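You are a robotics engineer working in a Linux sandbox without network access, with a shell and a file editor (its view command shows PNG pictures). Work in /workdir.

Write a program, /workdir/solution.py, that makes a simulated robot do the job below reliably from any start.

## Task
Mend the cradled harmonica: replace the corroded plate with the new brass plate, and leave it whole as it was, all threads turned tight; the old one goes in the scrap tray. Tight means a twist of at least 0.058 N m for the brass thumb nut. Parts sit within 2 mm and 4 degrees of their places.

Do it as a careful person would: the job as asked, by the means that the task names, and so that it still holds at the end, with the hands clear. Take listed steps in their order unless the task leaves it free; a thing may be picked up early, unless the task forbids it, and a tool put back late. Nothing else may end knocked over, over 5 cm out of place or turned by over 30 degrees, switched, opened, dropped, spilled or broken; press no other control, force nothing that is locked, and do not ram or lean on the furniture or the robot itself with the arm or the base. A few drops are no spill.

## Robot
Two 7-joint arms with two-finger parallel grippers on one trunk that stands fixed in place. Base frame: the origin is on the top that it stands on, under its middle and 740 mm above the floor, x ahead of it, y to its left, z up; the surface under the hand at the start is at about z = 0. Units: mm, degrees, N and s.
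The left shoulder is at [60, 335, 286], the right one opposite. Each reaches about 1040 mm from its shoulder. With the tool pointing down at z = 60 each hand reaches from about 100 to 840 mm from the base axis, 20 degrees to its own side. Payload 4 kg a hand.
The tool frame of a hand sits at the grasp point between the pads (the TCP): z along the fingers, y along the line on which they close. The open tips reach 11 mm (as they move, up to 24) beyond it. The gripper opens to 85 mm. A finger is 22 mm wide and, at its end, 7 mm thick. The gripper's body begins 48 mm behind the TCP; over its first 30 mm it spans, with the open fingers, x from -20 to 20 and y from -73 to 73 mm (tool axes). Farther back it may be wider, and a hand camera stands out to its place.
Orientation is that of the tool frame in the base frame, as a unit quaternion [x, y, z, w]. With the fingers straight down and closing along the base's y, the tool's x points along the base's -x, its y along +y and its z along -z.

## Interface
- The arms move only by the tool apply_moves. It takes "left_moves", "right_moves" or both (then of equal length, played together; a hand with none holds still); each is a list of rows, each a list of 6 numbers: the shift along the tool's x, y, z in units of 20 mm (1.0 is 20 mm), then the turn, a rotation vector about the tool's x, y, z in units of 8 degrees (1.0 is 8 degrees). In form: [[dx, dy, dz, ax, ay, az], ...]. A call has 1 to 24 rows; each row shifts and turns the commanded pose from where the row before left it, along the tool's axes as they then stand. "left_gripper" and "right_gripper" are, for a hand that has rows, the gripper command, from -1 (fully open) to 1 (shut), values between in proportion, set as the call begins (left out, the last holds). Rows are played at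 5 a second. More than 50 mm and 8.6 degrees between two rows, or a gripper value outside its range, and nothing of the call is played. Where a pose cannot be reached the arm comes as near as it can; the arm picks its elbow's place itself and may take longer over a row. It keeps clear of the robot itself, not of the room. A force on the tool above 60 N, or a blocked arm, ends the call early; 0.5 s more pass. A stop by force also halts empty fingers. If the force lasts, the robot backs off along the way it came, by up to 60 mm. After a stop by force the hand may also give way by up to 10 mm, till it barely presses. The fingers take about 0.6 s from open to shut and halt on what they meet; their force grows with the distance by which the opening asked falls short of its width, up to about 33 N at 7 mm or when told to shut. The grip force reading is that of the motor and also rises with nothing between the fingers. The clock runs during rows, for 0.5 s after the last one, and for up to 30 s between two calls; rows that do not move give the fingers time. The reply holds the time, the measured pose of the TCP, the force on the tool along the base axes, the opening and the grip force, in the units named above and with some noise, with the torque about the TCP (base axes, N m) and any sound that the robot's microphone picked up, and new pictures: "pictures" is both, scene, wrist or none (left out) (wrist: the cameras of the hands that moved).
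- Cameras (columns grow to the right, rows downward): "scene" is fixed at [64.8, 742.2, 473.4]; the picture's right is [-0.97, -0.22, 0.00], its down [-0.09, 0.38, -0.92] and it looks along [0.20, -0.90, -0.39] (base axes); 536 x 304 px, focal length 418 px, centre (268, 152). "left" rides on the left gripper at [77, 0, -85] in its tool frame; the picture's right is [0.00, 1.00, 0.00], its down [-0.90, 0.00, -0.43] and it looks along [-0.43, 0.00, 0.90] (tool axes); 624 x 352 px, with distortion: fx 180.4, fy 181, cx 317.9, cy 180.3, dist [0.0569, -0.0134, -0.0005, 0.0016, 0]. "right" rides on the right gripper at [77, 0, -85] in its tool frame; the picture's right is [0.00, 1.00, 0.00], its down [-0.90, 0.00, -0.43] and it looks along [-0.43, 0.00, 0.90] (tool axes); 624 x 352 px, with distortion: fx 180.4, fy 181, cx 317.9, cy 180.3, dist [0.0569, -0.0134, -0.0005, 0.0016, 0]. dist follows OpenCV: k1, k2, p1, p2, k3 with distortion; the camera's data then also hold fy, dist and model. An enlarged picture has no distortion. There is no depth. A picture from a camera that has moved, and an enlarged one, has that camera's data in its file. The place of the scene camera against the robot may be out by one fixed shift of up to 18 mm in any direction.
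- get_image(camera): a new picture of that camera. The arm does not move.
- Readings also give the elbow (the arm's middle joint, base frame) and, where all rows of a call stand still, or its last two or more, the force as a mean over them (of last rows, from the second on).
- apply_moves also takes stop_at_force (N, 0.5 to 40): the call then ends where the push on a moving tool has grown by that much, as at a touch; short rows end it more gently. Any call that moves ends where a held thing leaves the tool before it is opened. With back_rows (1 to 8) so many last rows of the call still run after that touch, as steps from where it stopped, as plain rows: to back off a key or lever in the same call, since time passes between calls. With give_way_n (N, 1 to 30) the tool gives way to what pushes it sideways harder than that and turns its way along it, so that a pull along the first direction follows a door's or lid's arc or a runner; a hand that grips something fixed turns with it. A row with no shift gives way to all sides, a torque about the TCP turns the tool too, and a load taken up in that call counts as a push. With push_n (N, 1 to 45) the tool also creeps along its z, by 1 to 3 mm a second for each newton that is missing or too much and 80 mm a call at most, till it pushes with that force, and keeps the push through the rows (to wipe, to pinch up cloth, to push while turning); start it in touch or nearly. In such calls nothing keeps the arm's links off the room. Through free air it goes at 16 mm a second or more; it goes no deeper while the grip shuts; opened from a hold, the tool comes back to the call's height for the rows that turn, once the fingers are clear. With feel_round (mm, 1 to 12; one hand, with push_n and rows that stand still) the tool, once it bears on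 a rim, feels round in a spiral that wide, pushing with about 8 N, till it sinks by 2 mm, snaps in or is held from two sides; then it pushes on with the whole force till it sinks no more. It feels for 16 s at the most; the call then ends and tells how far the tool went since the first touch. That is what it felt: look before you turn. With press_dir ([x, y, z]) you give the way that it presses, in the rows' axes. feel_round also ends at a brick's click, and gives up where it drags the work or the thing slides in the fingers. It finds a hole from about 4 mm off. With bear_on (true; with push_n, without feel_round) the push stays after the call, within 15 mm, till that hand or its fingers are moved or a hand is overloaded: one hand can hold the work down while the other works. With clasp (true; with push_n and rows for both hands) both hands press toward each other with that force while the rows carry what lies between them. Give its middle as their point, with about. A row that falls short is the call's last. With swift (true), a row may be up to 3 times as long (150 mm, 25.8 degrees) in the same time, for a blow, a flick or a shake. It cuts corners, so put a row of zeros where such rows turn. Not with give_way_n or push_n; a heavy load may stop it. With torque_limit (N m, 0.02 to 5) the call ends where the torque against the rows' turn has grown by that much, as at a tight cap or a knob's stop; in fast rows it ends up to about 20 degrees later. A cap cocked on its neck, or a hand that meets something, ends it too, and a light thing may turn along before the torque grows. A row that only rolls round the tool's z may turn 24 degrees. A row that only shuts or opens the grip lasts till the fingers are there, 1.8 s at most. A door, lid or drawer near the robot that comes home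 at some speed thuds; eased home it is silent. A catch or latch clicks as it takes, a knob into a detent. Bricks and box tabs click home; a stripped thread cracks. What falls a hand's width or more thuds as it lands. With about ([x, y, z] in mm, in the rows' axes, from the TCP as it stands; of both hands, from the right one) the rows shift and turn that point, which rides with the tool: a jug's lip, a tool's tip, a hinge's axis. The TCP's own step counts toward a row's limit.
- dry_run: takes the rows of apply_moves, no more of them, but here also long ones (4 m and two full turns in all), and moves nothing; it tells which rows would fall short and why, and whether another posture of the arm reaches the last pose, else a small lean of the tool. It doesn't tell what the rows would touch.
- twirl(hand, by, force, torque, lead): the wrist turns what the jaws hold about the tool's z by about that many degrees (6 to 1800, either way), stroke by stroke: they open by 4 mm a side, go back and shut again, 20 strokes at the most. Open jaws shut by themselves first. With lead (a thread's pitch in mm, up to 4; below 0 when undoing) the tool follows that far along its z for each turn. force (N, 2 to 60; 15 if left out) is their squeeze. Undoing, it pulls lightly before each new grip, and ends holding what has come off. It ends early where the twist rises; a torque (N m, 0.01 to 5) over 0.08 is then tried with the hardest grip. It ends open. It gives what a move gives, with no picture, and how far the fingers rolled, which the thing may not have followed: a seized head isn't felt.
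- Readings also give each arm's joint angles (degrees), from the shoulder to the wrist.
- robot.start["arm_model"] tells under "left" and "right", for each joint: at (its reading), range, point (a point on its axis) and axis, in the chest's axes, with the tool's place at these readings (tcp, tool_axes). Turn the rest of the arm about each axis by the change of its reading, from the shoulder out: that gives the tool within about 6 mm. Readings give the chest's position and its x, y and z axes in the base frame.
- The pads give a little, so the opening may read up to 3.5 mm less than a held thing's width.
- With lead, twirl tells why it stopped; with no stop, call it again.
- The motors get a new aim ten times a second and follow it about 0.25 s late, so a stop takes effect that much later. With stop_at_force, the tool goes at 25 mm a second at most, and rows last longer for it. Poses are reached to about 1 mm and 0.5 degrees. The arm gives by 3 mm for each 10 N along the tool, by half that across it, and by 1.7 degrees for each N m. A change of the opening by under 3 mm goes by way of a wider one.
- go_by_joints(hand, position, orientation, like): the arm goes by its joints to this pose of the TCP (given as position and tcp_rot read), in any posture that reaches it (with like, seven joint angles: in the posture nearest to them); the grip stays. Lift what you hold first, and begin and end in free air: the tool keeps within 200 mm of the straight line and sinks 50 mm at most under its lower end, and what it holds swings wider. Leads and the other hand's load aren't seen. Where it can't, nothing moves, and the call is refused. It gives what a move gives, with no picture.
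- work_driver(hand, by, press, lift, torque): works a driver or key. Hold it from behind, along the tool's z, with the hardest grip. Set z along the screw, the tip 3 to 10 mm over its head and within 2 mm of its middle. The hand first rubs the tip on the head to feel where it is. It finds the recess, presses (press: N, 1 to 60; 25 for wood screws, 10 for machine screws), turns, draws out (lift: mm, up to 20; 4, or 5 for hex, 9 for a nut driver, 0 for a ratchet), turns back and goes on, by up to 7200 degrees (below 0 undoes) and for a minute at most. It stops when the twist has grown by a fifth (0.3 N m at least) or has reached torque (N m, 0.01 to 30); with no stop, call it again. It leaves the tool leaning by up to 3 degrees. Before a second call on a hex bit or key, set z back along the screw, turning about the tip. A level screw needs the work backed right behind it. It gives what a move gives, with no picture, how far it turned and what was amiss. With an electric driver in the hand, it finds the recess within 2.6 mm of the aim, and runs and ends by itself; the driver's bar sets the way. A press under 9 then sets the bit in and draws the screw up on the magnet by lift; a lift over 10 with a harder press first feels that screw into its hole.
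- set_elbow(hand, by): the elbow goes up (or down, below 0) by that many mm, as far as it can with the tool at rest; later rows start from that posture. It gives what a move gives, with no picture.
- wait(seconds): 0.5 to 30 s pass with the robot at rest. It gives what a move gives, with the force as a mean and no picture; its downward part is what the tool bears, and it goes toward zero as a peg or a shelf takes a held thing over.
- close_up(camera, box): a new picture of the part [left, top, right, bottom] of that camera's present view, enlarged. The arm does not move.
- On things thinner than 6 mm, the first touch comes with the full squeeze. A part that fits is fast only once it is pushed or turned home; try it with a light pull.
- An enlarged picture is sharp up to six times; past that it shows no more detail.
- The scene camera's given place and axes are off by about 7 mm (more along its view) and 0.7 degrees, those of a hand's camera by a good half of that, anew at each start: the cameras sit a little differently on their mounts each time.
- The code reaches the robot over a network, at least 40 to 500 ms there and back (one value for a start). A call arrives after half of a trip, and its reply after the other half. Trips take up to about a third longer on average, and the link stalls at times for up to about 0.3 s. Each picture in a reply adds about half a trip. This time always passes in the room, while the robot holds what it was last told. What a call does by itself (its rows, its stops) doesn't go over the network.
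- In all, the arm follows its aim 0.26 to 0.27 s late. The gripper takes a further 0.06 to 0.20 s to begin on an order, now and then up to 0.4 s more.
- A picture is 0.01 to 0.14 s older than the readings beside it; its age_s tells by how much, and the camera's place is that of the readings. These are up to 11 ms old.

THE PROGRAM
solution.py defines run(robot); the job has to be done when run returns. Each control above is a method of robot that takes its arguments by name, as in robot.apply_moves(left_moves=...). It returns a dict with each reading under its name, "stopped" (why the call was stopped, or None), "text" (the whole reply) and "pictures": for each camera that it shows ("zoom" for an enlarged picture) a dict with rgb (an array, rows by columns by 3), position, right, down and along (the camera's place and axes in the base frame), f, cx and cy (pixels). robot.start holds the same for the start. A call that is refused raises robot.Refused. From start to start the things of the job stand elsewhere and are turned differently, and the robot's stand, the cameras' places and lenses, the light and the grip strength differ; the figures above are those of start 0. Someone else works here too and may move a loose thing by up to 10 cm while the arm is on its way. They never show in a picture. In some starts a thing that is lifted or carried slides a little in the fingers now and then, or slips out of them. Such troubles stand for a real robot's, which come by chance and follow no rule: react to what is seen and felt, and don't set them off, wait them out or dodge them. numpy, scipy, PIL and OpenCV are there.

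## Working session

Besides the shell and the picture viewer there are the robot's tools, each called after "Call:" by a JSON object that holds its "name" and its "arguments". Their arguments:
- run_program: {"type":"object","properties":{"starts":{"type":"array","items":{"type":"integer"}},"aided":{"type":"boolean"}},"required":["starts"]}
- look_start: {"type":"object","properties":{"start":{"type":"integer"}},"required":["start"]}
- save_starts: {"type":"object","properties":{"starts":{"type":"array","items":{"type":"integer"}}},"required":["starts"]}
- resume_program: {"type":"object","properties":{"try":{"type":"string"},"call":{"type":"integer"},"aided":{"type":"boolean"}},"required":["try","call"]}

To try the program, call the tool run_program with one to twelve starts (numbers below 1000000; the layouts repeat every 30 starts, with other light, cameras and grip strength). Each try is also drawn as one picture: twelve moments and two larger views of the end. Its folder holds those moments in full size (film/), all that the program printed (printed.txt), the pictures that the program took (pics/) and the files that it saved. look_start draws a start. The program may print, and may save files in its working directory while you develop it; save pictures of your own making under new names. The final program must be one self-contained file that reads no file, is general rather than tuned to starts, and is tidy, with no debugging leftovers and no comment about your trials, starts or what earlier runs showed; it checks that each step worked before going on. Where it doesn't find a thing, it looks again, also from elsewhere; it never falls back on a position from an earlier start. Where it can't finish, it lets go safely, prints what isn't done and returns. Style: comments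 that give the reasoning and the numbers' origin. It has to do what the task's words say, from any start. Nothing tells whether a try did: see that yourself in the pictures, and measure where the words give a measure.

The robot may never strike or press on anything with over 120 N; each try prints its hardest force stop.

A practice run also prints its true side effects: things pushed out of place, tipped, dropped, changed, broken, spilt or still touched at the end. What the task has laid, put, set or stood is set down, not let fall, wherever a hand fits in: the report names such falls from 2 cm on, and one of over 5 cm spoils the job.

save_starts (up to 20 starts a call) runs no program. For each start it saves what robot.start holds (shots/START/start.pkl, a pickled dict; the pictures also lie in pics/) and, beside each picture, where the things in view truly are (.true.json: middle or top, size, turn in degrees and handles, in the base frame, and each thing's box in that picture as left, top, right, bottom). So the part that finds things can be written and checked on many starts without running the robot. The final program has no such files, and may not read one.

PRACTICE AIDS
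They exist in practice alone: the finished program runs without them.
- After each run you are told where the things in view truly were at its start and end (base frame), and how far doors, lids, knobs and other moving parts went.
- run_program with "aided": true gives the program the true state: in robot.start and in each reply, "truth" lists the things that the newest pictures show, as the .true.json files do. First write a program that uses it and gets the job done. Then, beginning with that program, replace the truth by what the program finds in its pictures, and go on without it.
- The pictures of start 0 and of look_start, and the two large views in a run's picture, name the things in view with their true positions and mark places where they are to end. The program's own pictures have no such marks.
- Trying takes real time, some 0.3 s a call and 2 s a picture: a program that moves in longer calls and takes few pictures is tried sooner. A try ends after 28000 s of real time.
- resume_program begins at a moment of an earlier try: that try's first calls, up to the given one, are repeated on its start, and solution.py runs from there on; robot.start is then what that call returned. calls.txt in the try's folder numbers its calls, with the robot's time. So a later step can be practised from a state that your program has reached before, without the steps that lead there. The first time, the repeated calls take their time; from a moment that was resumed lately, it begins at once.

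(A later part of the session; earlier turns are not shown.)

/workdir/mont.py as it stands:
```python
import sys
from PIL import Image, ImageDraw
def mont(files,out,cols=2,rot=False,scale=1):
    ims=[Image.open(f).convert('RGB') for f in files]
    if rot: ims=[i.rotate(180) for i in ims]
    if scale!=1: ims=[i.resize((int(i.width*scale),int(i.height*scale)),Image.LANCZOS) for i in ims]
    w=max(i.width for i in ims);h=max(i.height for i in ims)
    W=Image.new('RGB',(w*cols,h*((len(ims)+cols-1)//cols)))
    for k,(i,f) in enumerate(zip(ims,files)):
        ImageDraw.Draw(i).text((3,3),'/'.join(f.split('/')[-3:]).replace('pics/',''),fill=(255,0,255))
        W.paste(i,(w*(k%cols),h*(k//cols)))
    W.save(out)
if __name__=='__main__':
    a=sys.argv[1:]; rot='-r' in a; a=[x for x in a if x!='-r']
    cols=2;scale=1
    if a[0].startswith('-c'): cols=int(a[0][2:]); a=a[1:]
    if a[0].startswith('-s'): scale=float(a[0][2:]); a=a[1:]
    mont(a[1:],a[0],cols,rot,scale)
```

Call:
{"name": "run_program", "arguments": {"starts": [126,127,128,129,130,131,133,135,137,139,141,143]}}

```text
start 126: the program ran to its end; ended at 1204 s after 619 calls; force stops 0; side effects: none; picture: runs/066_start126/film.png
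truly, at the start (base frame, mm): brass plate middle [212.0, -120.0, 18.0], turned -90.0 degrees; wooden comb middle [217.0, 95.0, 33.0], turned -90.0 degrees; silver plate middle [217.0, 95.0, 39.0], turned -90.0 degrees; top cover middle [217.0, 95.0, 43.0], turned -90.0 degrees; brass thumb nut middle [217.0, 168.0, 47.0], turned -90.0 degrees; brass thumb nut middle [217.0, 22.0, 47.0], turned -90.0 degrees; corroded plate middle [217.0, 95.0, 28.0], turned -90.0 degrees; harp scrap top [317.0, -115.0, 13.0], turned -90.0 degrees; harmonica leaflet middle [512.0, 150.0, 133.0], turned -88.0 degrees; red plug middle [459.0, 468.0, 6.0], turned -90.0 degrees; scrap tray middle [317.0, -115.0, 19.0], turned -90.0 degrees; blue plug middle [459.0, -278.0, 6.0], turned -90.0 degrees; red plug middle [459.0, 514.0, 6.0], turned -90.0 degrees; blue patch lead middle [362.0, -301.0, 3.0]; red patch lead middle [362.0, 492.0, 3.0]; blue plug middle [459.0, -324.0, 6.0], turned -90.0 degrees
truly, at the end (base frame, mm): brass plate middle [218.0, 95.0, 28.0], turned -90.0 degrees; wooden comb middle [217.0, 95.0, 33.0], turned -90.0 degrees; silver plate middle [217.0, 95.0, 39.0], turned -90.0 degrees; top cover middle [217.0, 95.0, 43.0], turned -90.0 degrees; brass thumb nut middle [217.0, 168.0, 47.0], turned -86.0 degrees; brass thumb nut middle [217.0, 22.0, 47.0], turned -90.0 degrees; corroded plate middle [314.0, -119.0, 14.0], turned -90.0 degrees; harp scrap top [316.0, -115.0, 13.0], turned -90.0 degrees; scrap tray middle [316.0, -115.0, 19.0], turned -90.0 degrees; blue patch lead middle [362.0, -301.0, 3.0]; blue plug middle [459.0, -278.0, 6.0], turned -90.0 degrees; trackball ball middle [196.0, -287.0, 31.0], turned 83.0 degrees; red t-shirt middle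 [347.0, 683.0, 48.0]; small white dish middle [196.0, -287.0, 10.0], turned -97.0 degrees; blue plug middle [459.0, -324.0, 6.0], turned -90.0 degrees; lower cover middle [217.0, 95.0, 34.0], turned -90.0 degrees
corroded plate: the studs came up with the corroded plate
The harmonica is mended and the corroded plate is in the tray.

start 127: the program ran to its end; ended at 1121 s after 622 calls; force stops 0; side effects: none; picture: runs/066_start127/film.png
truly, at the start (base frame, mm): brass plate middle [212.0, -120.0, 18.0], turned -90.0 degrees; wooden comb middle [217.0, 95.0, 33.0], turned -90.0 degrees; silver plate middle [217.0, 95.0, 39.0], turned -90.0 degrees; top cover middle [217.0, 95.0, 43.0], turned -90.0 degrees; corroded plate middle [217.0, 95.0, 28.0], turned -90.0 degrees; harp scrap top [317.0, -115.0, 13.0], turned -90.0 degrees; harmonica leaflet middle [497.0, -12.0, 133.0], turned -90.0 degrees; scrap tray middle [317.0, -115.0, 19.0], turned -90.0 degrees; blue plug middle [459.0, -278.0, 6.0], turned -90.0 degrees; blue patch lead middle [362.0, -301.0, 3.0]; blue plug middle [459.0, -323.0, 6.0], turned -90.0 degrees; red plug middle [459.0, 469.0, 6.0], turned -90.0 degrees; red plug middle [459.0, 514.0, 6.0], turned -90.0 degrees; red patch lead middle [362.0, 492.0, 3.0]; trackball ball middle [177.0, -302.0, 31.0], turned 107.0 degrees; repair board middle [262.0, 95.0, 13.0], turned -90.0 degrees
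truly, at the end (base frame, mm): brass plate middle [217.0, 95.0, 28.0], turned -90.0 degrees; wooden comb middle [217.0, 95.0, 33.0], turned -90.0 degrees; silver plate middle [217.0, 95.0, 39.0], turned -90.0 degrees; top cover middle [217.0, 95.0, 43.0], turned -90.0 degrees; brass thumb nut middle [217.0, 168.0, 47.0], turned -88.0 degrees; brass thumb nut middle [217.0, 22.0, 47.0], turned -93.0 degrees; corroded plate middle [316.0, -118.0, 14.0], turned -90.0 degrees; harp scrap top [317.0, -116.0, 13.0], turned -90.0 degrees; scrap tray middle [317.0, -116.0, 19.0], turned -90.0 degrees; harmonica leaflet middle [497.0, -12.0, 133.0], turned -90.0 degrees; blue patch lead middle [362.0, -301.0, 3.0]; blue plug middle [459.0, -278.0, 6.0], turned -90.0 degrees; red t-shirt middle [347.0, 683.0, 48.0]; trackball ball middle [177.0, -302.0, 31.0], turned 107.0 degrees; blue plug middle [459.0, -323.0, 6.0], turned -90.0 degrees; repair board middle [262.0, 94.0, 13.0], turned -90.0 degrees
The harmonica is mended and the corroded plate is in the tray.

start 128: the program ran to its end; ended at 1387 s after 785 calls; force stops 0; side effects: none; picture: runs/066_start128/film.png
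truly, at the start (base frame, mm): brass plate middle [262.0, -70.0, 18.0], turned -90.0 degrees; wooden comb middle [267.0, 145.0, 33.0], turned -90.0 degrees; silver plate middle [267.0, 145.0, 39.0], turned -90.0 degrees; top cover middle [267.0, 145.0, 43.0], turned -90.0 degrees; brass thumb nut middle [267.0, 218.0, 47.0], turned -90.0 degrees; brass thumb nut middle [267.0, 72.0, 47.0], turned -90.0 degrees; corroded plate middle [267.0, 145.0, 28.0], turned -90.0 degrees; harp scrap top [367.0, -65.0, 13.0], turned -90.0 degrees; red plug middle [509.0, 518.0, 6.0], turned -90.0 degrees; red patch lead middle [412.0, 542.0, 3.0]; red plug middle [509.0, 564.0, 6.0], turned -90.0 degrees; harmonica leaflet middle [550.0, 86.0, 133.0], turned -91.0 degrees; scrap tray middle [367.0, -65.0, 19.0], turned -90.0 degrees; blue plug middle [509.0, -228.0, 6.0], turned -90.0 degrees; red t-shirt middle [397.0, 733.0, 48.0]; blue patch lead middle [412.0, -251.0, 3.0]
truly, at the end (base frame, mm): brass plate middle [267.0, 145.0, 28.0], turned -90.0 degrees; wooden comb middle [266.0, 145.0, 33.0], turned -90.0 degrees; silver plate middle [267.0, 145.0, 39.0], turned -90.0 degrees; top cover middle [267.0, 146.0, 43.0], turned -90.0 degrees; brass thumb nut middle [267.0, 218.0, 47.0], turned -92.0 degrees; brass thumb nut middle [267.0, 72.0, 47.0], turned -88.0 degrees; corroded plate middle [366.0, -69.0, 14.0], turned -90.0 degrees; harp scrap top [366.0, -65.0, 13.0], turned -90.0 degrees; scrap tray middle [366.0, -65.0, 19.0], turned -90.0 degrees; harmonica leaflet middle [550.0, 86.0, 133.0], turned -91.0 degrees; blue patch lead middle [412.0, -251.0, 3.0]; blue plug middle [509.0, -228.0, 6.0], turned -90.0 degrees; trackball ball middle [262.0, -248.0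, 31.0], turned 62.0 degrees; small white dish middle [262.0, -248.0, 10.0], turned -118.0 degrees; blue plug middle [509.0, -274.0, 6.0], turned -90.0 degrees; repair board middle [312.0, 145.0, 13.0], turned -90.0 degrees
brass plate: it slipped out of the fingers
The harmonica is mended and the corroded plate is in the tray.

start 129: the program ran to its end; ended at 1202 s after 675 calls; force stops 0; side effects: none; picture: runs/066_start129/film.png
truly, at the start (base frame, mm): brass plate middle [212.0, -120.0, 18.0], turned -90.0 degrees; wooden comb middle [217.0, 95.0, 33.0], turned -90.0 degrees; silver plate middle [217.0, 95.0, 39.0], turned -90.0 degrees; top cover middle [217.0, 95.0, 43.0], turned -90.0 degrees; brass thumb nut middle [217.0, 168.0, 47.0], turned -90.0 degrees; brass thumb nut middle [217.0, 22.0, 47.0], turned -90.0 degrees; corroded plate middle [217.0, 95.0, 28.0], turned -90.0 degrees; harp scrap top [317.0, -115.0, 13.0], turned -90.0 degrees; harmonica leaflet middle [500.0, 96.0, 133.0], turned -90.0 degrees; scrap tray middle [317.0, -115.0, 19.0], turned -90.0 degrees; blue plug middle [459.0, -278.0, 6.0], turned -90.0 degrees; blue patch lead middle [362.0, -301.0, 3.0]; blue plug middle [459.0, -323.0, 6.0], turned -90.0 degrees; red plug middle [459.0, 469.0, 6.0], turned -90.0 degrees; red plug middle [459.0, 514.0, 6.0], turned -90.0 degrees; red patch lead middle [362.0, 492.0, 3.0]
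truly, at the end (base frame, mm): brass plate middle [217.0, 95.0, 28.0], turned -90.0 degrees; wooden comb middle [217.0, 95.0, 33.0], turned -90.0 degrees; silver plate middle [217.0, 95.0, 39.0], turned -90.0 degrees; top cover middle [217.0, 95.0, 43.0], turned -90.0 degrees; brass thumb nut middle [217.0, 168.0, 47.0], turned -92.0 degrees; brass thumb nut middle [216.0, 22.0, 47.0], turned -103.0 degrees; corroded plate middle [311.0, -118.0, 14.0], turned -89.0 degrees; harp scrap top [314.0, -114.0, 13.0], turned -90.0 degrees; scrap tray middle [314.0, -114.0, 19.0], turned -90.0 degrees; blue patch lead middle [362.0, -301.0, 3.0]; blue plug middle [459.0, -278.0, 6.0], turned -90.0 degrees; harmonica leaflet middle [500.0, 96.0, 133.0], turned -90.0 degrees; red t-shirt middle [347.0, 683.0, 48.0]; trackball ball middle [177.0, -297.0, 31.0], turned 94.0 degrees; blue plug middle [459.0, -323.0, 6.0], turned -90.0 degrees; lower cover middle [217.0, 95.0, 34.0], turned -90.0 degrees
The harmonica is mended and the corroded plate is in the tray.

start 130: the program ran to its end; ended at 1361 s after 736 calls; force stops 0; side effects: none; picture: runs/066_start130/film.png
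truly, at the start (base frame, mm): brass plate middle [212.0, -120.0, 18.0], turned -90.0 degrees; wooden comb middle [217.0, 95.0, 33.0], turned -90.0 degrees; silver plate middle [217.0, 95.0, 39.0], turned -90.0 degrees; top cover middle [217.0, 95.0, 43.0], turned -90.0 degrees; corroded plate middle [217.0, 95.0, 28.0], turned -90.0 degrees; harp scrap top [317.0, -115.0, 13.0], turned -90.0 degrees; red plug middle [459.0, 469.0, 6.0], turned -90.0 degrees; red plug middle [459.0, 514.0, 6.0], turned -90.0 degrees; scrap tray middle [317.0, -115.0, 19.0], turned -90.0 degrees; harmonica leaflet middle [483.0, 93.0, 133.0], turned -91.0 degrees; blue plug middle [459.0, -278.0, 6.0], turned -90.0 degrees; red patch lead middle [362.0, 492.0, 3.0]; blue patch lead middle [362.0, -301.0, 3.0]; blue plug middle [459.0, -323.0, 6.0], turned -90.0 degrees; trackball ball middle [203.0, -306.0, 31.0], turned 104.0 degrees; small white dish middle [203.0, -306.0, 10.0], turned -76.0 degrees
truly, at the end (base frame, mm): brass plate middle [217.0, 95.0, 28.0], turned -90.0 degrees; wooden comb middle [218.0, 95.0, 33.0], turned -90.0 degrees; silver plate middle [217.0, 95.0, 39.0], turned -90.0 degrees; top cover middle [217.0, 95.0, 43.0], turned -90.0 degrees; brass thumb nut middle [217.0, 168.0, 47.0], turned -133.0 degrees; brass thumb nut middle [217.0, 22.0, 47.0], turned -93.0 degrees; corroded plate middle [314.0, -119.0, 14.0], turned -90.0 degrees; harp scrap top [316.0, -115.0, 13.0], turned -90.0 degrees; scrap tray middle [316.0, -115.0, 19.0], turned -90.0 degrees; harmonica leaflet middle [483.0, 93.0, 133.0], turned -91.0 degrees; blue patch lead middle [362.0, -301.0, 3.0]; blue plug middle [459.0, -278.0, 6.0], turned -90.0 degrees; trackball ball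 middle [203.0, -306.0, 31.0], turned 104.0 degrees; red t-shirt middle [347.0, 683.0, 48.0]; lower cover middle [217.0, 95.0, 34.0], turned -90.0 degrees; repair board middle [262.0, 95.0, 13.0], turned -90.0 degrees
top cover: it slipped out of the fingers
comb: it slipped out of the fingers
silver plate: the silver plate has slid in the fingers
The harmonica is mended and the corroded plate is in the tray.

start 131: the program ran to its end; ended at 1252 s after 704 calls; force stops 0; side effects: none; picture: runs/066_start131/film.png
truly, at the start (base frame, mm): brass plate middle [212.0, -120.0, 18.0], turned -90.0 degrees; wooden comb middle [217.0, 95.0, 33.0], turned -90.0 degrees; silver plate middle [217.0, 95.0, 39.0], turned -90.0 degrees; top cover middle [217.0, 95.0, 43.0], turned -90.0 degrees; brass thumb nut middle [217.0, 168.0, 47.0], turned -90.0 degrees; brass thumb nut middle [217.0, 22.0, 47.0], turned -90.0 degrees; corroded plate middle [217.0, 95.0, 28.0], turned -90.0 degrees; harp scrap top [317.0, -115.0, 13.0], turned -90.0 degrees; harmonica leaflet middle [478.0, 81.0, 133.0], turned -91.0 degrees; scrap tray middle [317.0, -115.0, 19.0], turned -90.0 degrees; blue plug middle [459.0, -278.0, 6.0], turned -90.0 degrees; repair board middle [262.0, 95.0, 13.0], turned -90.0 degrees; lower cover middle [217.0, 95.0, 34.0], turned -90.0 degrees; blue plug middle [459.0, -323.0, 6.0], turned -90.0 degrees; blue patch lead middle [362.0, -301.0, 3.0]; trackball ball middle [242.0, -304.0, 31.0], turned 69.0 degrees
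truly, at the end (base frame, mm): brass plate middle [217.0, 95.0, 28.0], turned -90.0 degrees; wooden comb middle [217.0, 95.0, 33.0], turned -90.0 degrees; silver plate middle [217.0, 95.0, 39.0], turned -90.0 degrees; top cover middle [217.0, 95.0, 43.0], turned -90.0 degrees; brass thumb nut middle [217.0, 168.0, 47.0], turned -86.0 degrees; brass thumb nut middle [217.0, 22.0, 47.0], turned -91.0 degrees; corroded plate middle [312.0, -119.0, 14.0], turned -90.0 degrees; harp scrap top [314.0, -115.0, 13.0], turned -90.0 degrees; scrap tray middle [314.0, -115.0, 19.0], turned -90.0 degrees; harmonica leaflet middle [478.0, 81.0, 133.0], turned -91.0 degrees; trackball ball middle [242.0, -304.0, 31.0], turned 69.0 degrees; blue patch lead middle [362.0, -301.0, 3.0]; blue plug middle [459.0, -278.0, 6.0], turned -90.0 degrees; small white dish middle [242.0, -304.0, 10.0], turned -111.0 degrees; red t-shirt middle [347.0, 683.0, 48.0]; blue plug middle [459.0, -323.0, 6.0], turned -90.0 degrees
top cover: it slipped out of the fingers
top cover: it slipped out of the fingers
top cover: it slipped out of the fingers
The harmonica is mended and the corroded plate is in the tray.

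start 133: the program ran to its end; ended at 1308 s after 745 calls; force stops 0; side effects: none; picture: runs/066_start133/film.png
truly, at the start (base frame, mm): brass plate middle [262.0, -170.0, 18.0], turned -90.0 degrees; wooden comb middle [267.0, 45.0, 33.0], turned -90.0 degrees; silver plate middle [267.0, 45.0, 39.0], turned -90.0 degrees; top cover middle [267.0, 45.0, 43.0], turned -90.0 degrees; brass thumb nut middle [267.0, 118.0, 47.0], turned -90.0 degrees; brass thumb nut middle [267.0, -28.0, 47.0], turned -90.0 degrees; corroded plate middle [267.0, 45.0, 28.0], turned -90.0 degrees; harp scrap top [367.0, -165.0, 13.0], turned -90.0 degrees; harmonica leaflet middle [557.0, 126.0, 133.0], turned -83.0 degrees; blue plug middle [509.0, -328.0, 6.0], turned -90.0 degrees; repair board middle [312.0, 45.0, 13.0], turned -90.0 degrees; lower cover middle [267.0, 45.0, 34.0], turned -90.0 degrees; scrap tray middle [367.0, -165.0, 19.0], turned -90.0 degrees; blue plug middle [509.0, -373.0, 6.0], turned -90.0 degrees; blue patch lead middle [412.0, -351.0, 3.0]; red plug middle [509.0, 419.0, 6.0], turned -90.0 degrees
truly, at the end (base frame, mm): brass plate middle [268.0, 45.0, 28.0], turned -90.0 degrees; wooden comb middle [267.0, 44.0, 33.0], turned -90.0 degrees; silver plate middle [268.0, 44.0, 39.0], turned -90.0 degrees; top cover middle [267.0, 44.0, 43.0], turned -90.0 degrees; brass thumb nut middle [267.0, 118.0, 47.0], turned -104.0 degrees; brass thumb nut middle [267.0, -28.0, 47.0], turned -92.0 degrees; corroded plate middle [364.0, -167.0, 14.0], turned -91.0 degrees; harp scrap top [366.0, -165.0, 13.0], turned -90.0 degrees; scrap tray middle [366.0, -165.0, 19.0], turned -90.0 degrees; blue patch lead middle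 [412.0, -351.0, 3.0]; blue plug middle [509.0, -328.0, 6.0], turned -90.0 degrees; red t-shirt middle [397.0, 633.0, 48.0]; trackball ball middle [227.0, -341.0, 31.0], turned 99.0 degrees; lower cover middle [267.0, 45.0, 34.0], turned -90.0 degrees; repair board middle [312.0, 45.0, 13.0], turned -90.0 degrees; blue plug middle [509.0, -373.0, 6.0], turned -90.0 degrees
silver plate: the silver plate has slid in the fingers
The harmonica is mended and the corroded plate is in the tray.

start 135: the program ran to its end; ended at 1228 s after 649 calls; force stops 0; side effects: none; picture: runs/066_start135/film.png
truly, at the start (base frame, mm): brass plate middle [212.0, -120.0, 18.0], turned -90.0 degrees; wooden comb middle [217.0, 95.0, 33.0], turned -90.0 degrees; top cover middle [217.0, 95.0, 43.0], turned -90.0 degrees; brass thumb nut middle [217.0, 22.0, 47.0], turned -90.0 degrees; harp scrap top [317.0, -115.0, 13.0], turned -90.0 degrees; harmonica leaflet middle [513.0, 157.0, 133.0], turned -81.0 degrees; scrap tray middle [317.0, -115.0, 19.0], turned -90.0 degrees; blue plug middle [459.0, -278.0, 6.0], turned -90.0 degrees; blue patch lead middle [362.0, -301.0, 3.0]; blue plug middle [459.0, -323.0, 6.0], turned -90.0 degrees; red plug middle [459.0, 469.0, 6.0], turned -90.0 degrees; trackball ball middle [239.0, -301.0, 31.0], turned 84.0 degrees; small white dish middle [239.0, -301.0, 10.0], turned -96.0 degrees; red plug middle [459.0, 514.0, 6.0], turned -90.0 degrees; red patch lead middle [362.0, 492.0, 3.0]; repair board middle [262.0, 95.0, 13.0], turned -90.0 degrees
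truly, at the end (base frame, mm): brass plate middle [217.0, 95.0, 28.0], turned -90.0 degrees; wooden comb middle [217.0, 95.0, 33.0], turned -90.0 degrees; silver plate middle [217.0, 95.0, 39.0], turned -90.0 degrees; top cover middle [217.0, 95.0, 43.0], turned -90.0 degrees; brass thumb nut middle [217.0, 168.0, 47.0], turned -93.0 degrees; brass thumb nut middle [216.0, 22.0, 47.0], turned -88.0 degrees; corroded plate middle [314.0, -116.0, 14.0], turned -88.0 degrees; harp scrap top [315.0, -114.0, 13.0], turned -90.0 degrees; scrap tray middle [315.0, -114.0, 19.0], turned -90.0 degrees; trackball ball middle [239.0, -301.0, 31.0], turned 84.0 degrees; blue patch lead middle [362.0, -301.0, 3.0]; blue plug middle [459.0, -278.0, 6.0], turned -90.0 degrees; small white dish middle [239.0, -301.0, 10.0], turned -96.0 degrees; red t-shirt middle [347.0, 683.0, 48.0]; lower cover middle [217.0, 95.0, 34.0], turned -90.0 degrees; blue plug middle [459.0, -323.0, 6.0], turned -90.0 degrees
The harmonica is mended and the corroded plate is in the tray.

start 137: the program ran to its end; ended at 2962 s after 1601 calls; force stops 0; side effects: none; picture: runs/066_start137/film.png
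truly, at the start (base frame, mm): brass plate middle [262.0, -20.0, 18.0], turned -90.0 degrees; wooden comb middle [267.0, 195.0, 33.0], turned -90.0 degrees; silver plate middle [267.0, 195.0, 39.0], turned -90.0 degrees; top cover middle [267.0, 195.0, 43.0], turned -90.0 degrees; brass thumb nut middle [267.0, 268.0, 47.0], turned -90.0 degrees; brass thumb nut middle [267.0, 122.0, 47.0], turned -90.0 degrees; corroded plate middle [267.0, 195.0, 28.0], turned -90.0 degrees; harp scrap top [350.0, -63.0, 13.0], turned 80.0 degrees; scrap tray middle [350.0, -63.0, 19.0], turned 80.0 degrees; harmonica leaflet middle [558.0, 178.0, 133.0], turned -87.0 degrees; red plug middle [509.0, 568.0, 6.0], turned -90.0 degrees; blue patch lead middle [412.0, -201.0, 3.0]; trackball ball middle [251.0, -222.0, 31.0], turned 92.0 degrees; blue plug middle [509.0, -178.0, 6.0], turned -90.0 degrees; red patch lead middle [412.0, 592.0, 3.0]; red plug middle [509.0, 614.0, 6.0], turned -90.0 degrees
truly, at the end (base frame, mm): brass plate middle [317.0, 200.0, 10.0], turned -90.0 degrees; wooden comb middle [316.0, 162.0, 16.0], turned -90.0 degrees; silver plate middle [318.0, 200.0, 21.0], turned -90.0 degrees; top cover middle [394.0, 151.0, 12.0], turned -77.0 degrees; brass thumb nut middle [267.0, 314.0, 15.0], turned 157.0 degrees; brass thumb nut middle [266.0, 83.0, 15.0], turned 158.0 degrees; corroded plate middle [350.0, -64.0, 14.0], turned -100.0 degrees; harp scrap top [350.0, -63.0, 13.0], turned 80.0 degrees; lower cover middle [267.0, 195.0, 34.0], turned -90.0 degrees; repair board middle [312.0, 195.0, 13.0], turned -90.0 degrees; harmonica leaflet middle [558.0, 178.0, 133.0], turned -87.0 degrees; scrap tray middle [350.0, -63.0, 19.0], turned 80.0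 degrees; red patch lead middle [412.0, 592.0, 3.0]; red t-shirt middle [397.0, 783.0, 48.0]; white tub middle [375.0, 775.0, 43.0], turned -90.0 degrees; red plug middle [509.0, 568.0, 6.0], turned -90.0 degrees
brass plate: it slipped out of the fingers
brass plate: it slipped out of the fingers
brass plate: the brass plate isn't to be seen
brass plate: the fingers don't get down beside the brass plate
brass plate: the brass plate can't be got straight into the hand
brass plate: the brass plate can't be got straight into the hand
Stopped: six tries with the brass plate failed. Not done: put on the brass plate, put on the comb, put on the silver plate, put on the top cover, tighten the right nut, tighten the left nut, line up the silver plate, check on the corroded plate

start 139: the program ran to its end; ended at 1100 s after 638 calls; force stops 0; side effects: none; picture: runs/066_start139/film.png
truly, at the start (base frame, mm): brass plate middle [212.0, -120.0, 18.0], turned -90.0 degrees; wooden comb middle [217.0, 95.0, 33.0], turned -90.0 degrees; silver plate middle [217.0, 95.0, 39.0], turned -90.0 degrees; top cover middle [217.0, 95.0, 43.0], turned -90.0 degrees; brass thumb nut middle [217.0, 168.0, 47.0], turned -90.0 degrees; brass thumb nut middle [217.0, 22.0, 47.0], turned -90.0 degrees; corroded plate middle [217.0, 95.0, 28.0], turned -90.0 degrees; harp scrap top [317.0, -115.0, 13.0], turned -90.0 degrees; harmonica leaflet middle [488.0, 171.0, 133.0], turned -91.0 degrees; scrap tray middle [317.0, -115.0, 19.0], turned -90.0 degrees; blue plug middle [459.0, -278.0, 6.0], turned -90.0 degrees; blue patch lead middle [362.0, -301.0, 3.0]; blue plug middle [459.0, -324.0, 6.0], turned -90.0 degrees; trackball ball middle [231.0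, -315.0, 31.0], turned 93.0 degrees; lower cover middle [217.0, 95.0, 34.0], turned -90.0 degrees; repair board middle [262.0, 95.0, 13.0], turned -90.0 degrees
truly, at the end (base frame, mm): brass plate middle [217.0, 95.0, 28.0], turned -90.0 degrees; wooden comb middle [217.0, 96.0, 33.0], turned -90.0 degrees; silver plate middle [217.0, 96.0, 39.0], turned -90.0 degrees; top cover middle [217.0, 96.0, 43.0], turned -90.0 degrees; brass thumb nut middle [217.0, 169.0, 47.0], turned -95.0 degrees; brass thumb nut middle [217.0, 23.0, 47.0], turned -136.0 degrees; corroded plate middle [316.0, -118.0, 14.0], turned -91.0 degrees; harp scrap top [316.0, -115.0, 13.0], turned -90.0 degrees; scrap tray middle [316.0, -115.0, 19.0], turned -90.0 degrees; blue patch lead middle [362.0, -301.0, 3.0]; blue plug middle [459.0, -278.0, 6.0], turned -90.0 degrees; trackball ball middle [231.0, -315.0, 31.0], turned 93.0 degrees; red t-shirt middle [347.0, 683.0, 48.0]; repair board middle [262.0, 95.0, 13.0], turned -90.0 degrees; lower cover middle [217.0, 96.0, 34.0], turned -90.0 degrees; small white dish middle [231.0, -315.0, 10.0], turned -87.0 degrees
The harmonica is mended and the corroded plate is in the tray.

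start 141: the program ran to its end; ended at 1184 s after 609 calls; force stops 0; side effects: none; picture: runs/066_start141/film.png
truly, at the start (base frame, mm): brass plate middle [212.0, -120.0, 18.0], turned -90.0 degrees; wooden comb middle [217.0, 95.0, 33.0], turned -90.0 degrees; silver plate middle [217.0, 95.0, 39.0], turned -90.0 degrees; top cover middle [217.0, 95.0, 43.0], turned -90.0 degrees; brass thumb nut middle [217.0, 168.0, 47.0], turned -90.0 degrees; brass thumb nut middle [217.0, 22.0, 47.0], turned -90.0 degrees; corroded plate middle [217.0, 95.0, 28.0], turned -90.0 degrees; harp scrap top [317.0, -115.0, 13.0], turned -90.0 degrees; harmonica leaflet middle [513.0, 177.0, 133.0], turned -84.0 degrees; red plug middle [459.0, 468.0, 6.0], turned -90.0 degrees; red patch lead middle [362.0, 492.0, 3.0]; scrap tray middle [317.0, -115.0, 19.0], turned -90.0 degrees; red plug middle [459.0, 514.0, 6.0], turned -90.0 degrees; blue plug middle [459.0, -278.0, 6.0], turned -90.0 degrees; blue patch lead middle [362.0, -301.0, 3.0]; repair board middle [262.0, 95.0, 13.0], turned -90.0 degrees
truly, at the end (base frame, mm): brass plate middle [217.0, 95.0, 28.0], turned -90.0 degrees; wooden comb middle [217.0, 95.0, 33.0], turned -90.0 degrees; silver plate middle [217.0, 95.0, 39.0], turned -90.0 degrees; top cover middle [217.0, 95.0, 43.0], turned -90.0 degrees; brass thumb nut middle [217.0, 168.0, 47.0], turned -91.0 degrees; brass thumb nut middle [217.0, 22.0, 47.0], turned -91.0 degrees; corroded plate middle [318.0, -118.0, 14.0], turned -90.0 degrees; harp scrap top [317.0, -116.0, 13.0], turned -90.0 degrees; scrap tray middle [317.0, -116.0, 19.0], turned -90.0 degrees; blue patch lead middle [362.0, -301.0, 3.0];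 blue plug middle [459.0, -278.0, 6.0], turned -90.0 degrees; trackball ball middle [191.0, -298.0, 31.0], turned 82.0 degrees; red t-shirt middle [347.0, 683.0, 48.0]; repair board middle [262.0, 94.0, 13.0], turned -90.0 degrees; lower cover middle [217.0, 95.0, 34.0], turned -90.0 degrees; blue plug middle [459.0, -324.0, 6.0], turned -90.0 degrees
The harmonica is mended and the corroded plate is in the tray.

start 143: the program ran to its end; ended at 1296 s after 653 calls; force stops 0; side effects: none; picture: runs/066_start143/film.png
truly, at the start (base frame, mm): brass plate middle [212.0, -120.0, 18.0], turned -90.0 degrees; wooden comb middle [217.0, 95.0, 33.0], turned -90.0 degrees; silver plate middle [217.0, 95.0, 39.0], turned -90.0 degrees; top cover middle [217.0, 95.0, 43.0], turned -90.0 degrees; brass thumb nut middle [217.0, 22.0, 47.0], turned -90.0 degrees; corroded plate middle [217.0, 95.0, 28.0], turned -90.0 degrees; harp scrap top [317.0, -115.0, 13.0], turned -90.0 degrees; harmonica leaflet middle [502.0, 18.0, 133.0], turned -88.0 degrees; scrap tray middle [317.0, -115.0, 19.0], turned -90.0 degrees; red plug middle [459.0, 468.0, 6.0], turned -90.0 degrees; blue plug middle [459.0, -278.0, 6.0], turned -90.0 degrees; blue plug middle [459.0, -324.0, 6.0], turned -90.0 degrees; blue patch lead middle [362.0, -301.0, 3.0]; red plug middle [459.0, 514.0, 6.0], turned -90.0 degrees; red patch lead middle [362.0, 492.0, 3.0]; repair board middle [262.0, 95.0, 13.0], turned -90.0 degrees
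truly, at the end (base frame, mm): brass plate middle [217.0, 94.0, 28.0], turned -90.0 degrees; wooden comb middle [217.0, 94.0, 33.0], turned -90.0 degrees; silver plate middle [217.0, 94.0, 39.0], turned -90.0 degrees; top cover middle [217.0, 94.0, 43.0], turned -90.0 degrees; brass thumb nut middle [217.0, 168.0, 47.0], turned 157.0 degrees; brass thumb nut middle [217.0, 22.0, 47.0], turned -99.0 degrees; corroded plate middle [319.0, -116.0, 14.0], turned -90.0 degrees; harp scrap top [318.0, -115.0, 13.0], turned -90.0 degrees; scrap tray middle [318.0, -115.0, 19.0], turned -90.0 degrees; harmonica leaflet middle [502.0, 18.0, 133.0], turned -88.0 degrees; blue patch lead middle [362.0, -301.0, 3.0]; blue plug middle [459.0, -278.0, 6.0], turned -90.0 degrees; trackball ball middle [236.0, -323.0, 31.0], turned 92.0 degrees; red t-shirt middle [347.0, 683.0, 48.0]; blue plug middle [459.0, -324.0, 6.0], turned -90.0 degrees; lower cover middle [217.0, 95.0, 34.0], turned -90.0 degrees
The harmonica is mended and the corroded plate is in the tray.
```

```bash
cd /workdir; for s in 143 141 139; do echo "== $s"; tail -75 runs/066_start$s/calls.txt | awk '{printf "%s:%.1f%s ", $1, $2-p, ($4=="apply_moves"?"":"("$4")"); p=$2}'; echo; done; P=runs/066_start137/pics; ls $P | grep right.png | sort -n | tr '\n' ' '; python3 mont.py -r -c3 -s0.8 /tmp/m137.png $(ls $P/*_right.png | sort -t/ -k4 -n | tail -n +7 | head -15); for s in 126 127 128 129 130 131 133 135 137 139 141 143; do echo $s $(stat -c %y runs/066_start$s/pics/000_left.png runs/066_start$s/calls.txt | cut -c12-19); done
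```

```text
== 143
579:1103.6 580:2.6 581:5.5 582:4.1 583:1.4 584:1.3 585:2.0 586:1.4 587:1.3 588:5.7 589:1.0 590:0.9 591:1.0 592:1.0 593:1.0 594:2.0 595:5.2 596:5.6 597:1.9 598:5.1 599:1.4 600:1.4 601:5.4 602:0.9 603:1.0 604:1.9 605:5.1 606:5.8 607:1.0 608:0.9 609:1.9 610:5.2 611:5.7 612:0.9 613:1.0 614:2.1 615:5.3 616:5.5 617:1.0 618:1.0 619:1.0 620:1.0 621:1.8 622:5.2 623:5.5 624:1.0 625:1.0 626:2.1 627:2.2 628:1.6 629:1.0 630:0.9 631:1.6 632:16.9(twirl) 633:12.6(twirl) 634:1.2 635:1.1 636:1.8 637:1.2 638:1.2 639:1.1 640:1.0 641:3.2 642:3.1 643:3.2 644:1.0 645:1.0 646:2.9 647:0.3(close_up) 648:2.3 649:0.3(close_up) 650:1.1 651:1.8 652:3.4 653:0.2(get_image) 
== 141
535:1005.6(close_up) 536:5.0 537:1.2 538:0.9 539:1.0 540:3.1 541:2.2 542:5.5 543:4.0 544:1.4 545:1.9 546:1.4 547:1.3 548:7.0 549:0.9 550:1.5 551:5.1 552:5.8 553:1.6 554:5.1 555:5.6 556:0.9 557:1.0 558:0.9 559:1.0 560:0.9 561:1.0 562:1.5 563:5.1 564:5.9 565:1.3 566:5.2 567:5.6 568:1.0 569:0.9 570:1.4 571:5.0 572:5.7 573:1.6 574:5.0 575:4.2 576:1.6 577:13.1(twirl) 578:1.1 579:1.2 580:1.5 581:1.1 582:1.2 583:3.2 584:3.1 585:3.2 586:0.9 587:0.9 588:2.9 589:0.3(close_up) 590:2.2 591:0.2(close_up) 592:1.3 593:2.0 594:1.5 595:1.0 596:1.0 597:0.9 598:1.0 599:0.9 600:0.9 601:1.6 602:1.3 603:2.4 604:0.2(close_up) 605:2.2 606:0.3(close_up) 607:2.0 608:3.1 609:0.2(get_image) 
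== 139
564:941.9 565:0.7 566:0.8 567:0.8 568:0.8 569:0.7 570:0.8 571:0.8 572:0.7 573:0.8 574:0.8 575:3.0 576:1.7 577:5.4 578:3.8 579:1.1 580:1.8 581:1.2 582:5.7 583:0.8 584:0.7 585:0.8 586:0.8 587:1.1 588:5.0 589:5.6 590:1.2 591:5.1 592:5.6 593:1.1 594:5.1 595:5.4 596:0.8 597:1.7 598:5.0 599:5.7 600:0.7 601:1.2 602:5.1 603:6.7 604:1.9 605:4.9 606:4.0 607:0.7 608:0.8 609:0.8 610:0.8 611:0.7 612:1.2 613:13.4(twirl) 614:1.0 615:0.9 616:2.4 617:1.0 618:0.7 619:0.8 620:0.8 621:0.8 622:0.7 623:0.8 624:0.8 625:0.8 626:0.7 627:3.0 628:3.0 629:2.9 630:0.8 631:2.8 632:0.0(close_up) 633:2.1 634:0.0(close_up) 635:0.8 636:1.8 637:3.2 638:0.0(get_image) 
000_right.png 004_right.png 007_right.png 040_right.png 280_right.png 318_right.png 330_right.png 430_right.png 439_right.png 448_right.png 457_right.png 495_right.png 505_right.png 514_right.png 522_right.png 566_right.png 579_right.png 589_right.png 597_right.png 613_right.png 623_right.png 632_right.png 640_right.png 685_right.png 718_right.png 754_right.png 789_right.png 832_right.png 873_right.png 909_right.png 1116_right.png 1158_right.png 1225_right.png 1351_right.png 1359_right.png 1368_right.png 1376_right.png 1421_right.png 126 00:00:00 00:00:00
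127 00:00:00 00:00:00
128 00:00:00 00:00:00
129 00:00:00 00:00:00
130 00:00:00 00:00:00
131 00:00:00 00:00:00
133 00:00:00 00:00:00
135 00:00:00 00:00:00
137 00:00:00 00:00:00
139 00:00:00 00:00:00
141 00:00:00 00:00:00
143 00:00:00 00:00:00
```

View /tmp/m137.png

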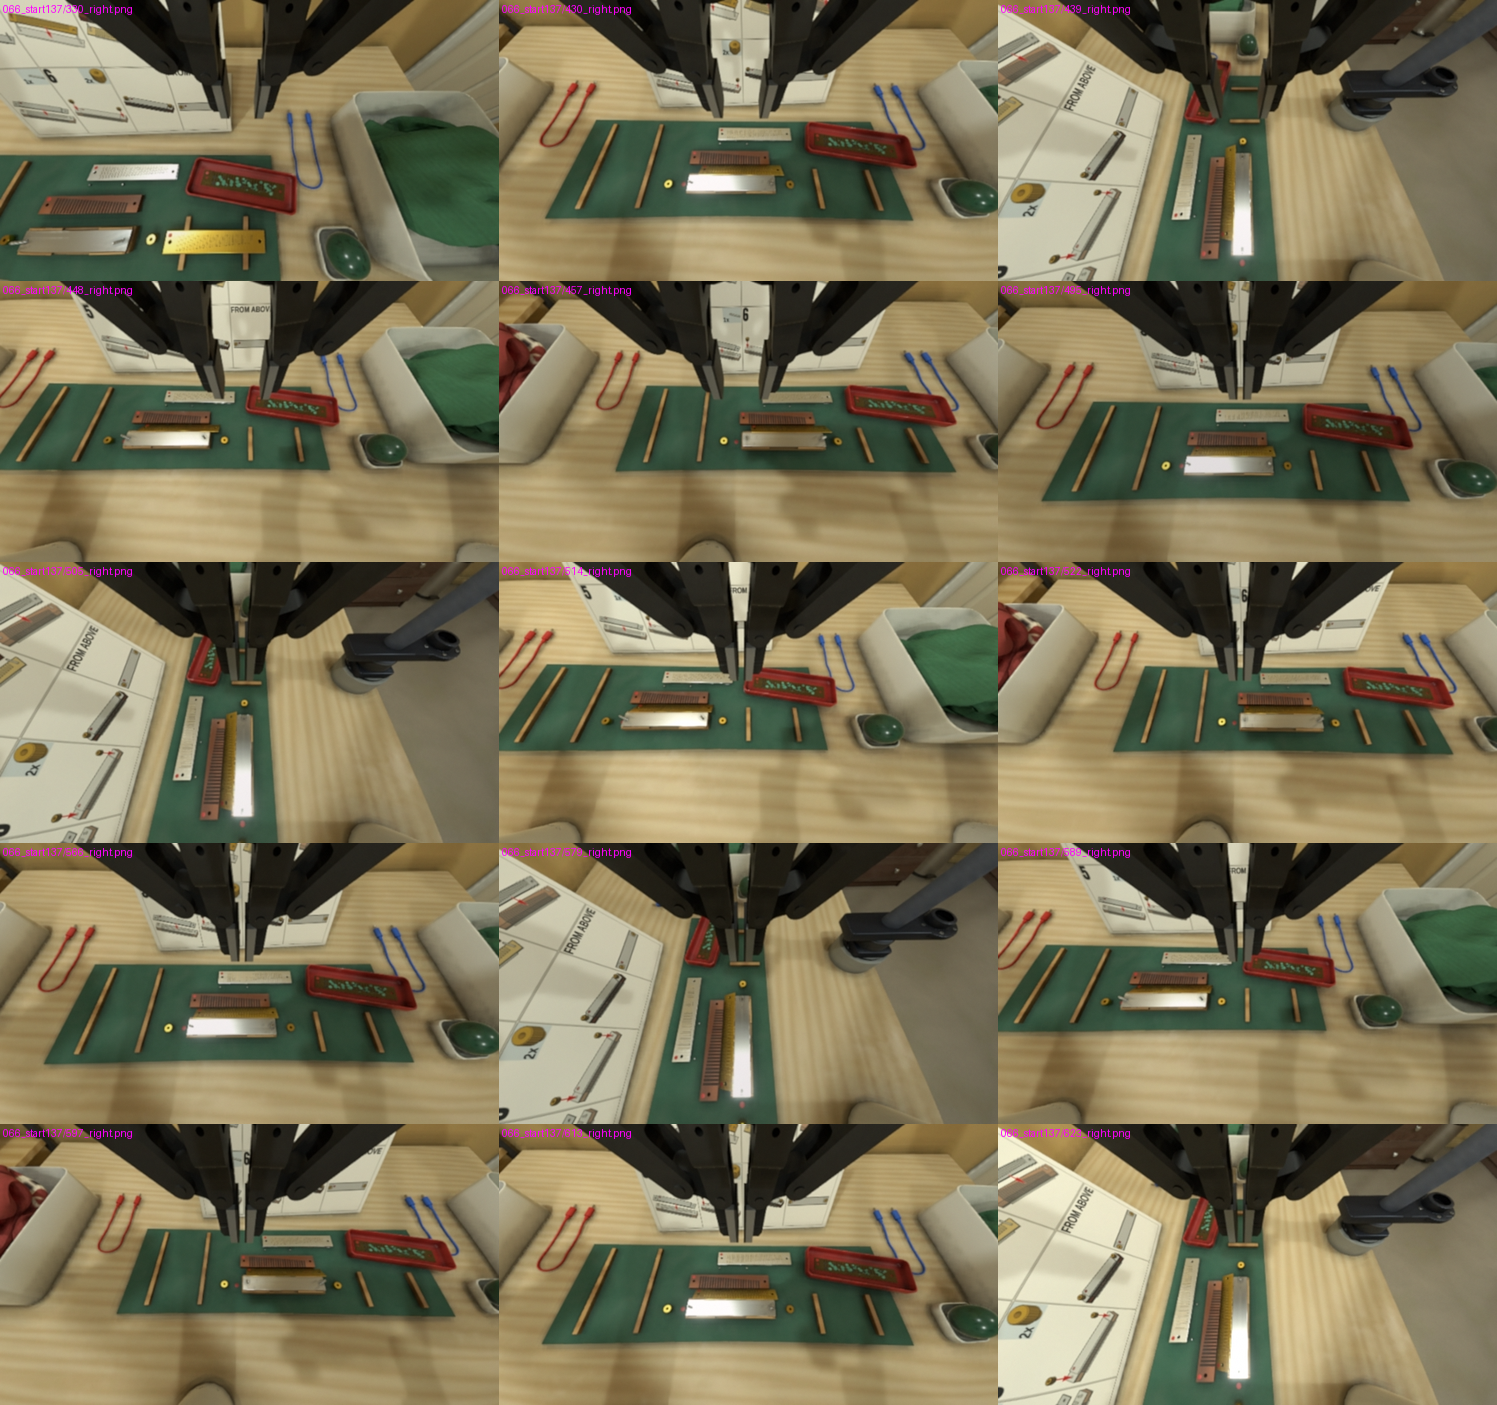

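View /workdir/runs/066_start137/film.png

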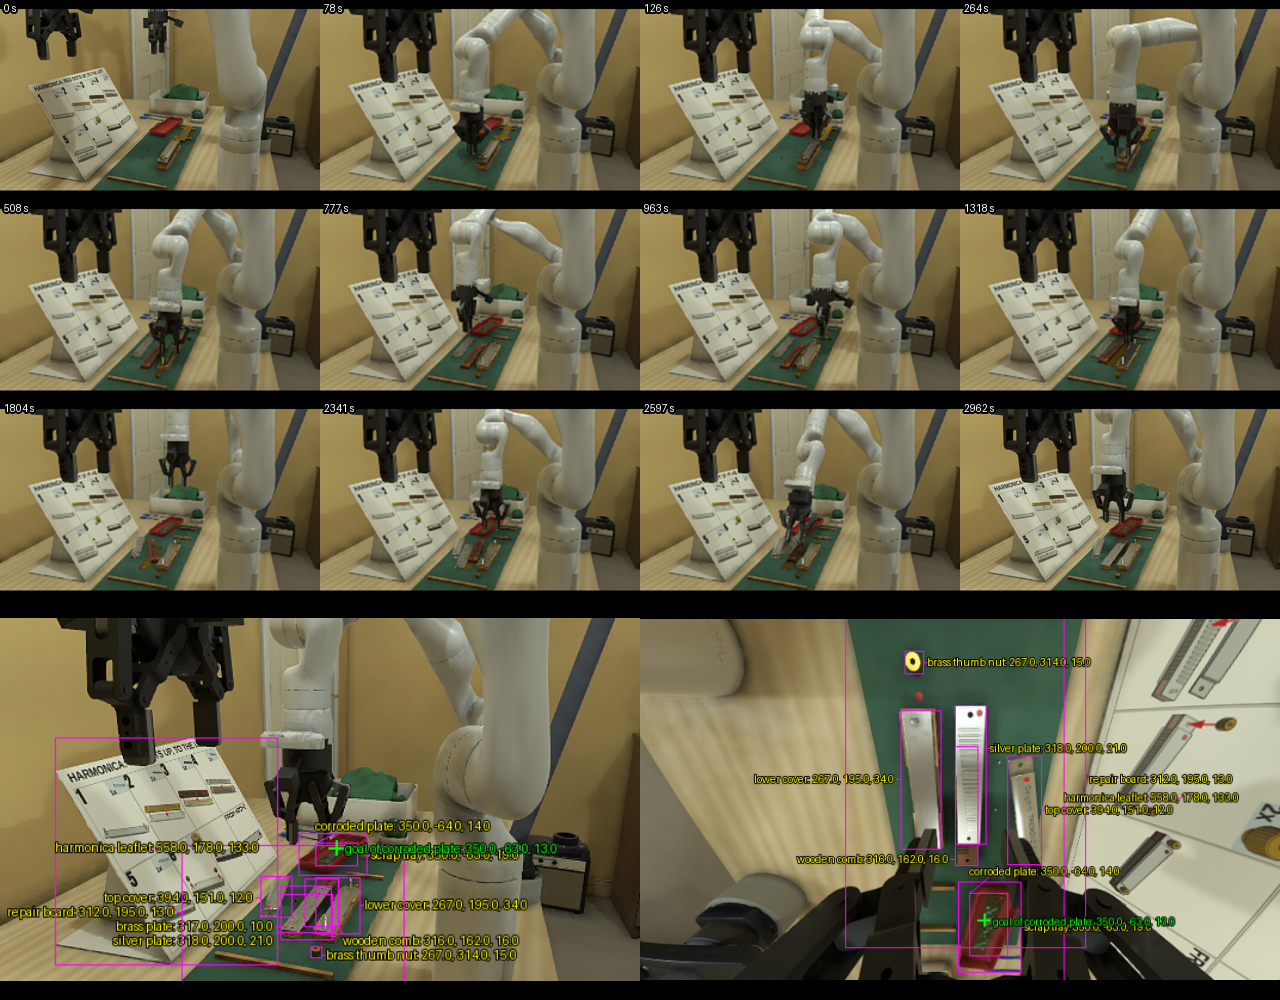

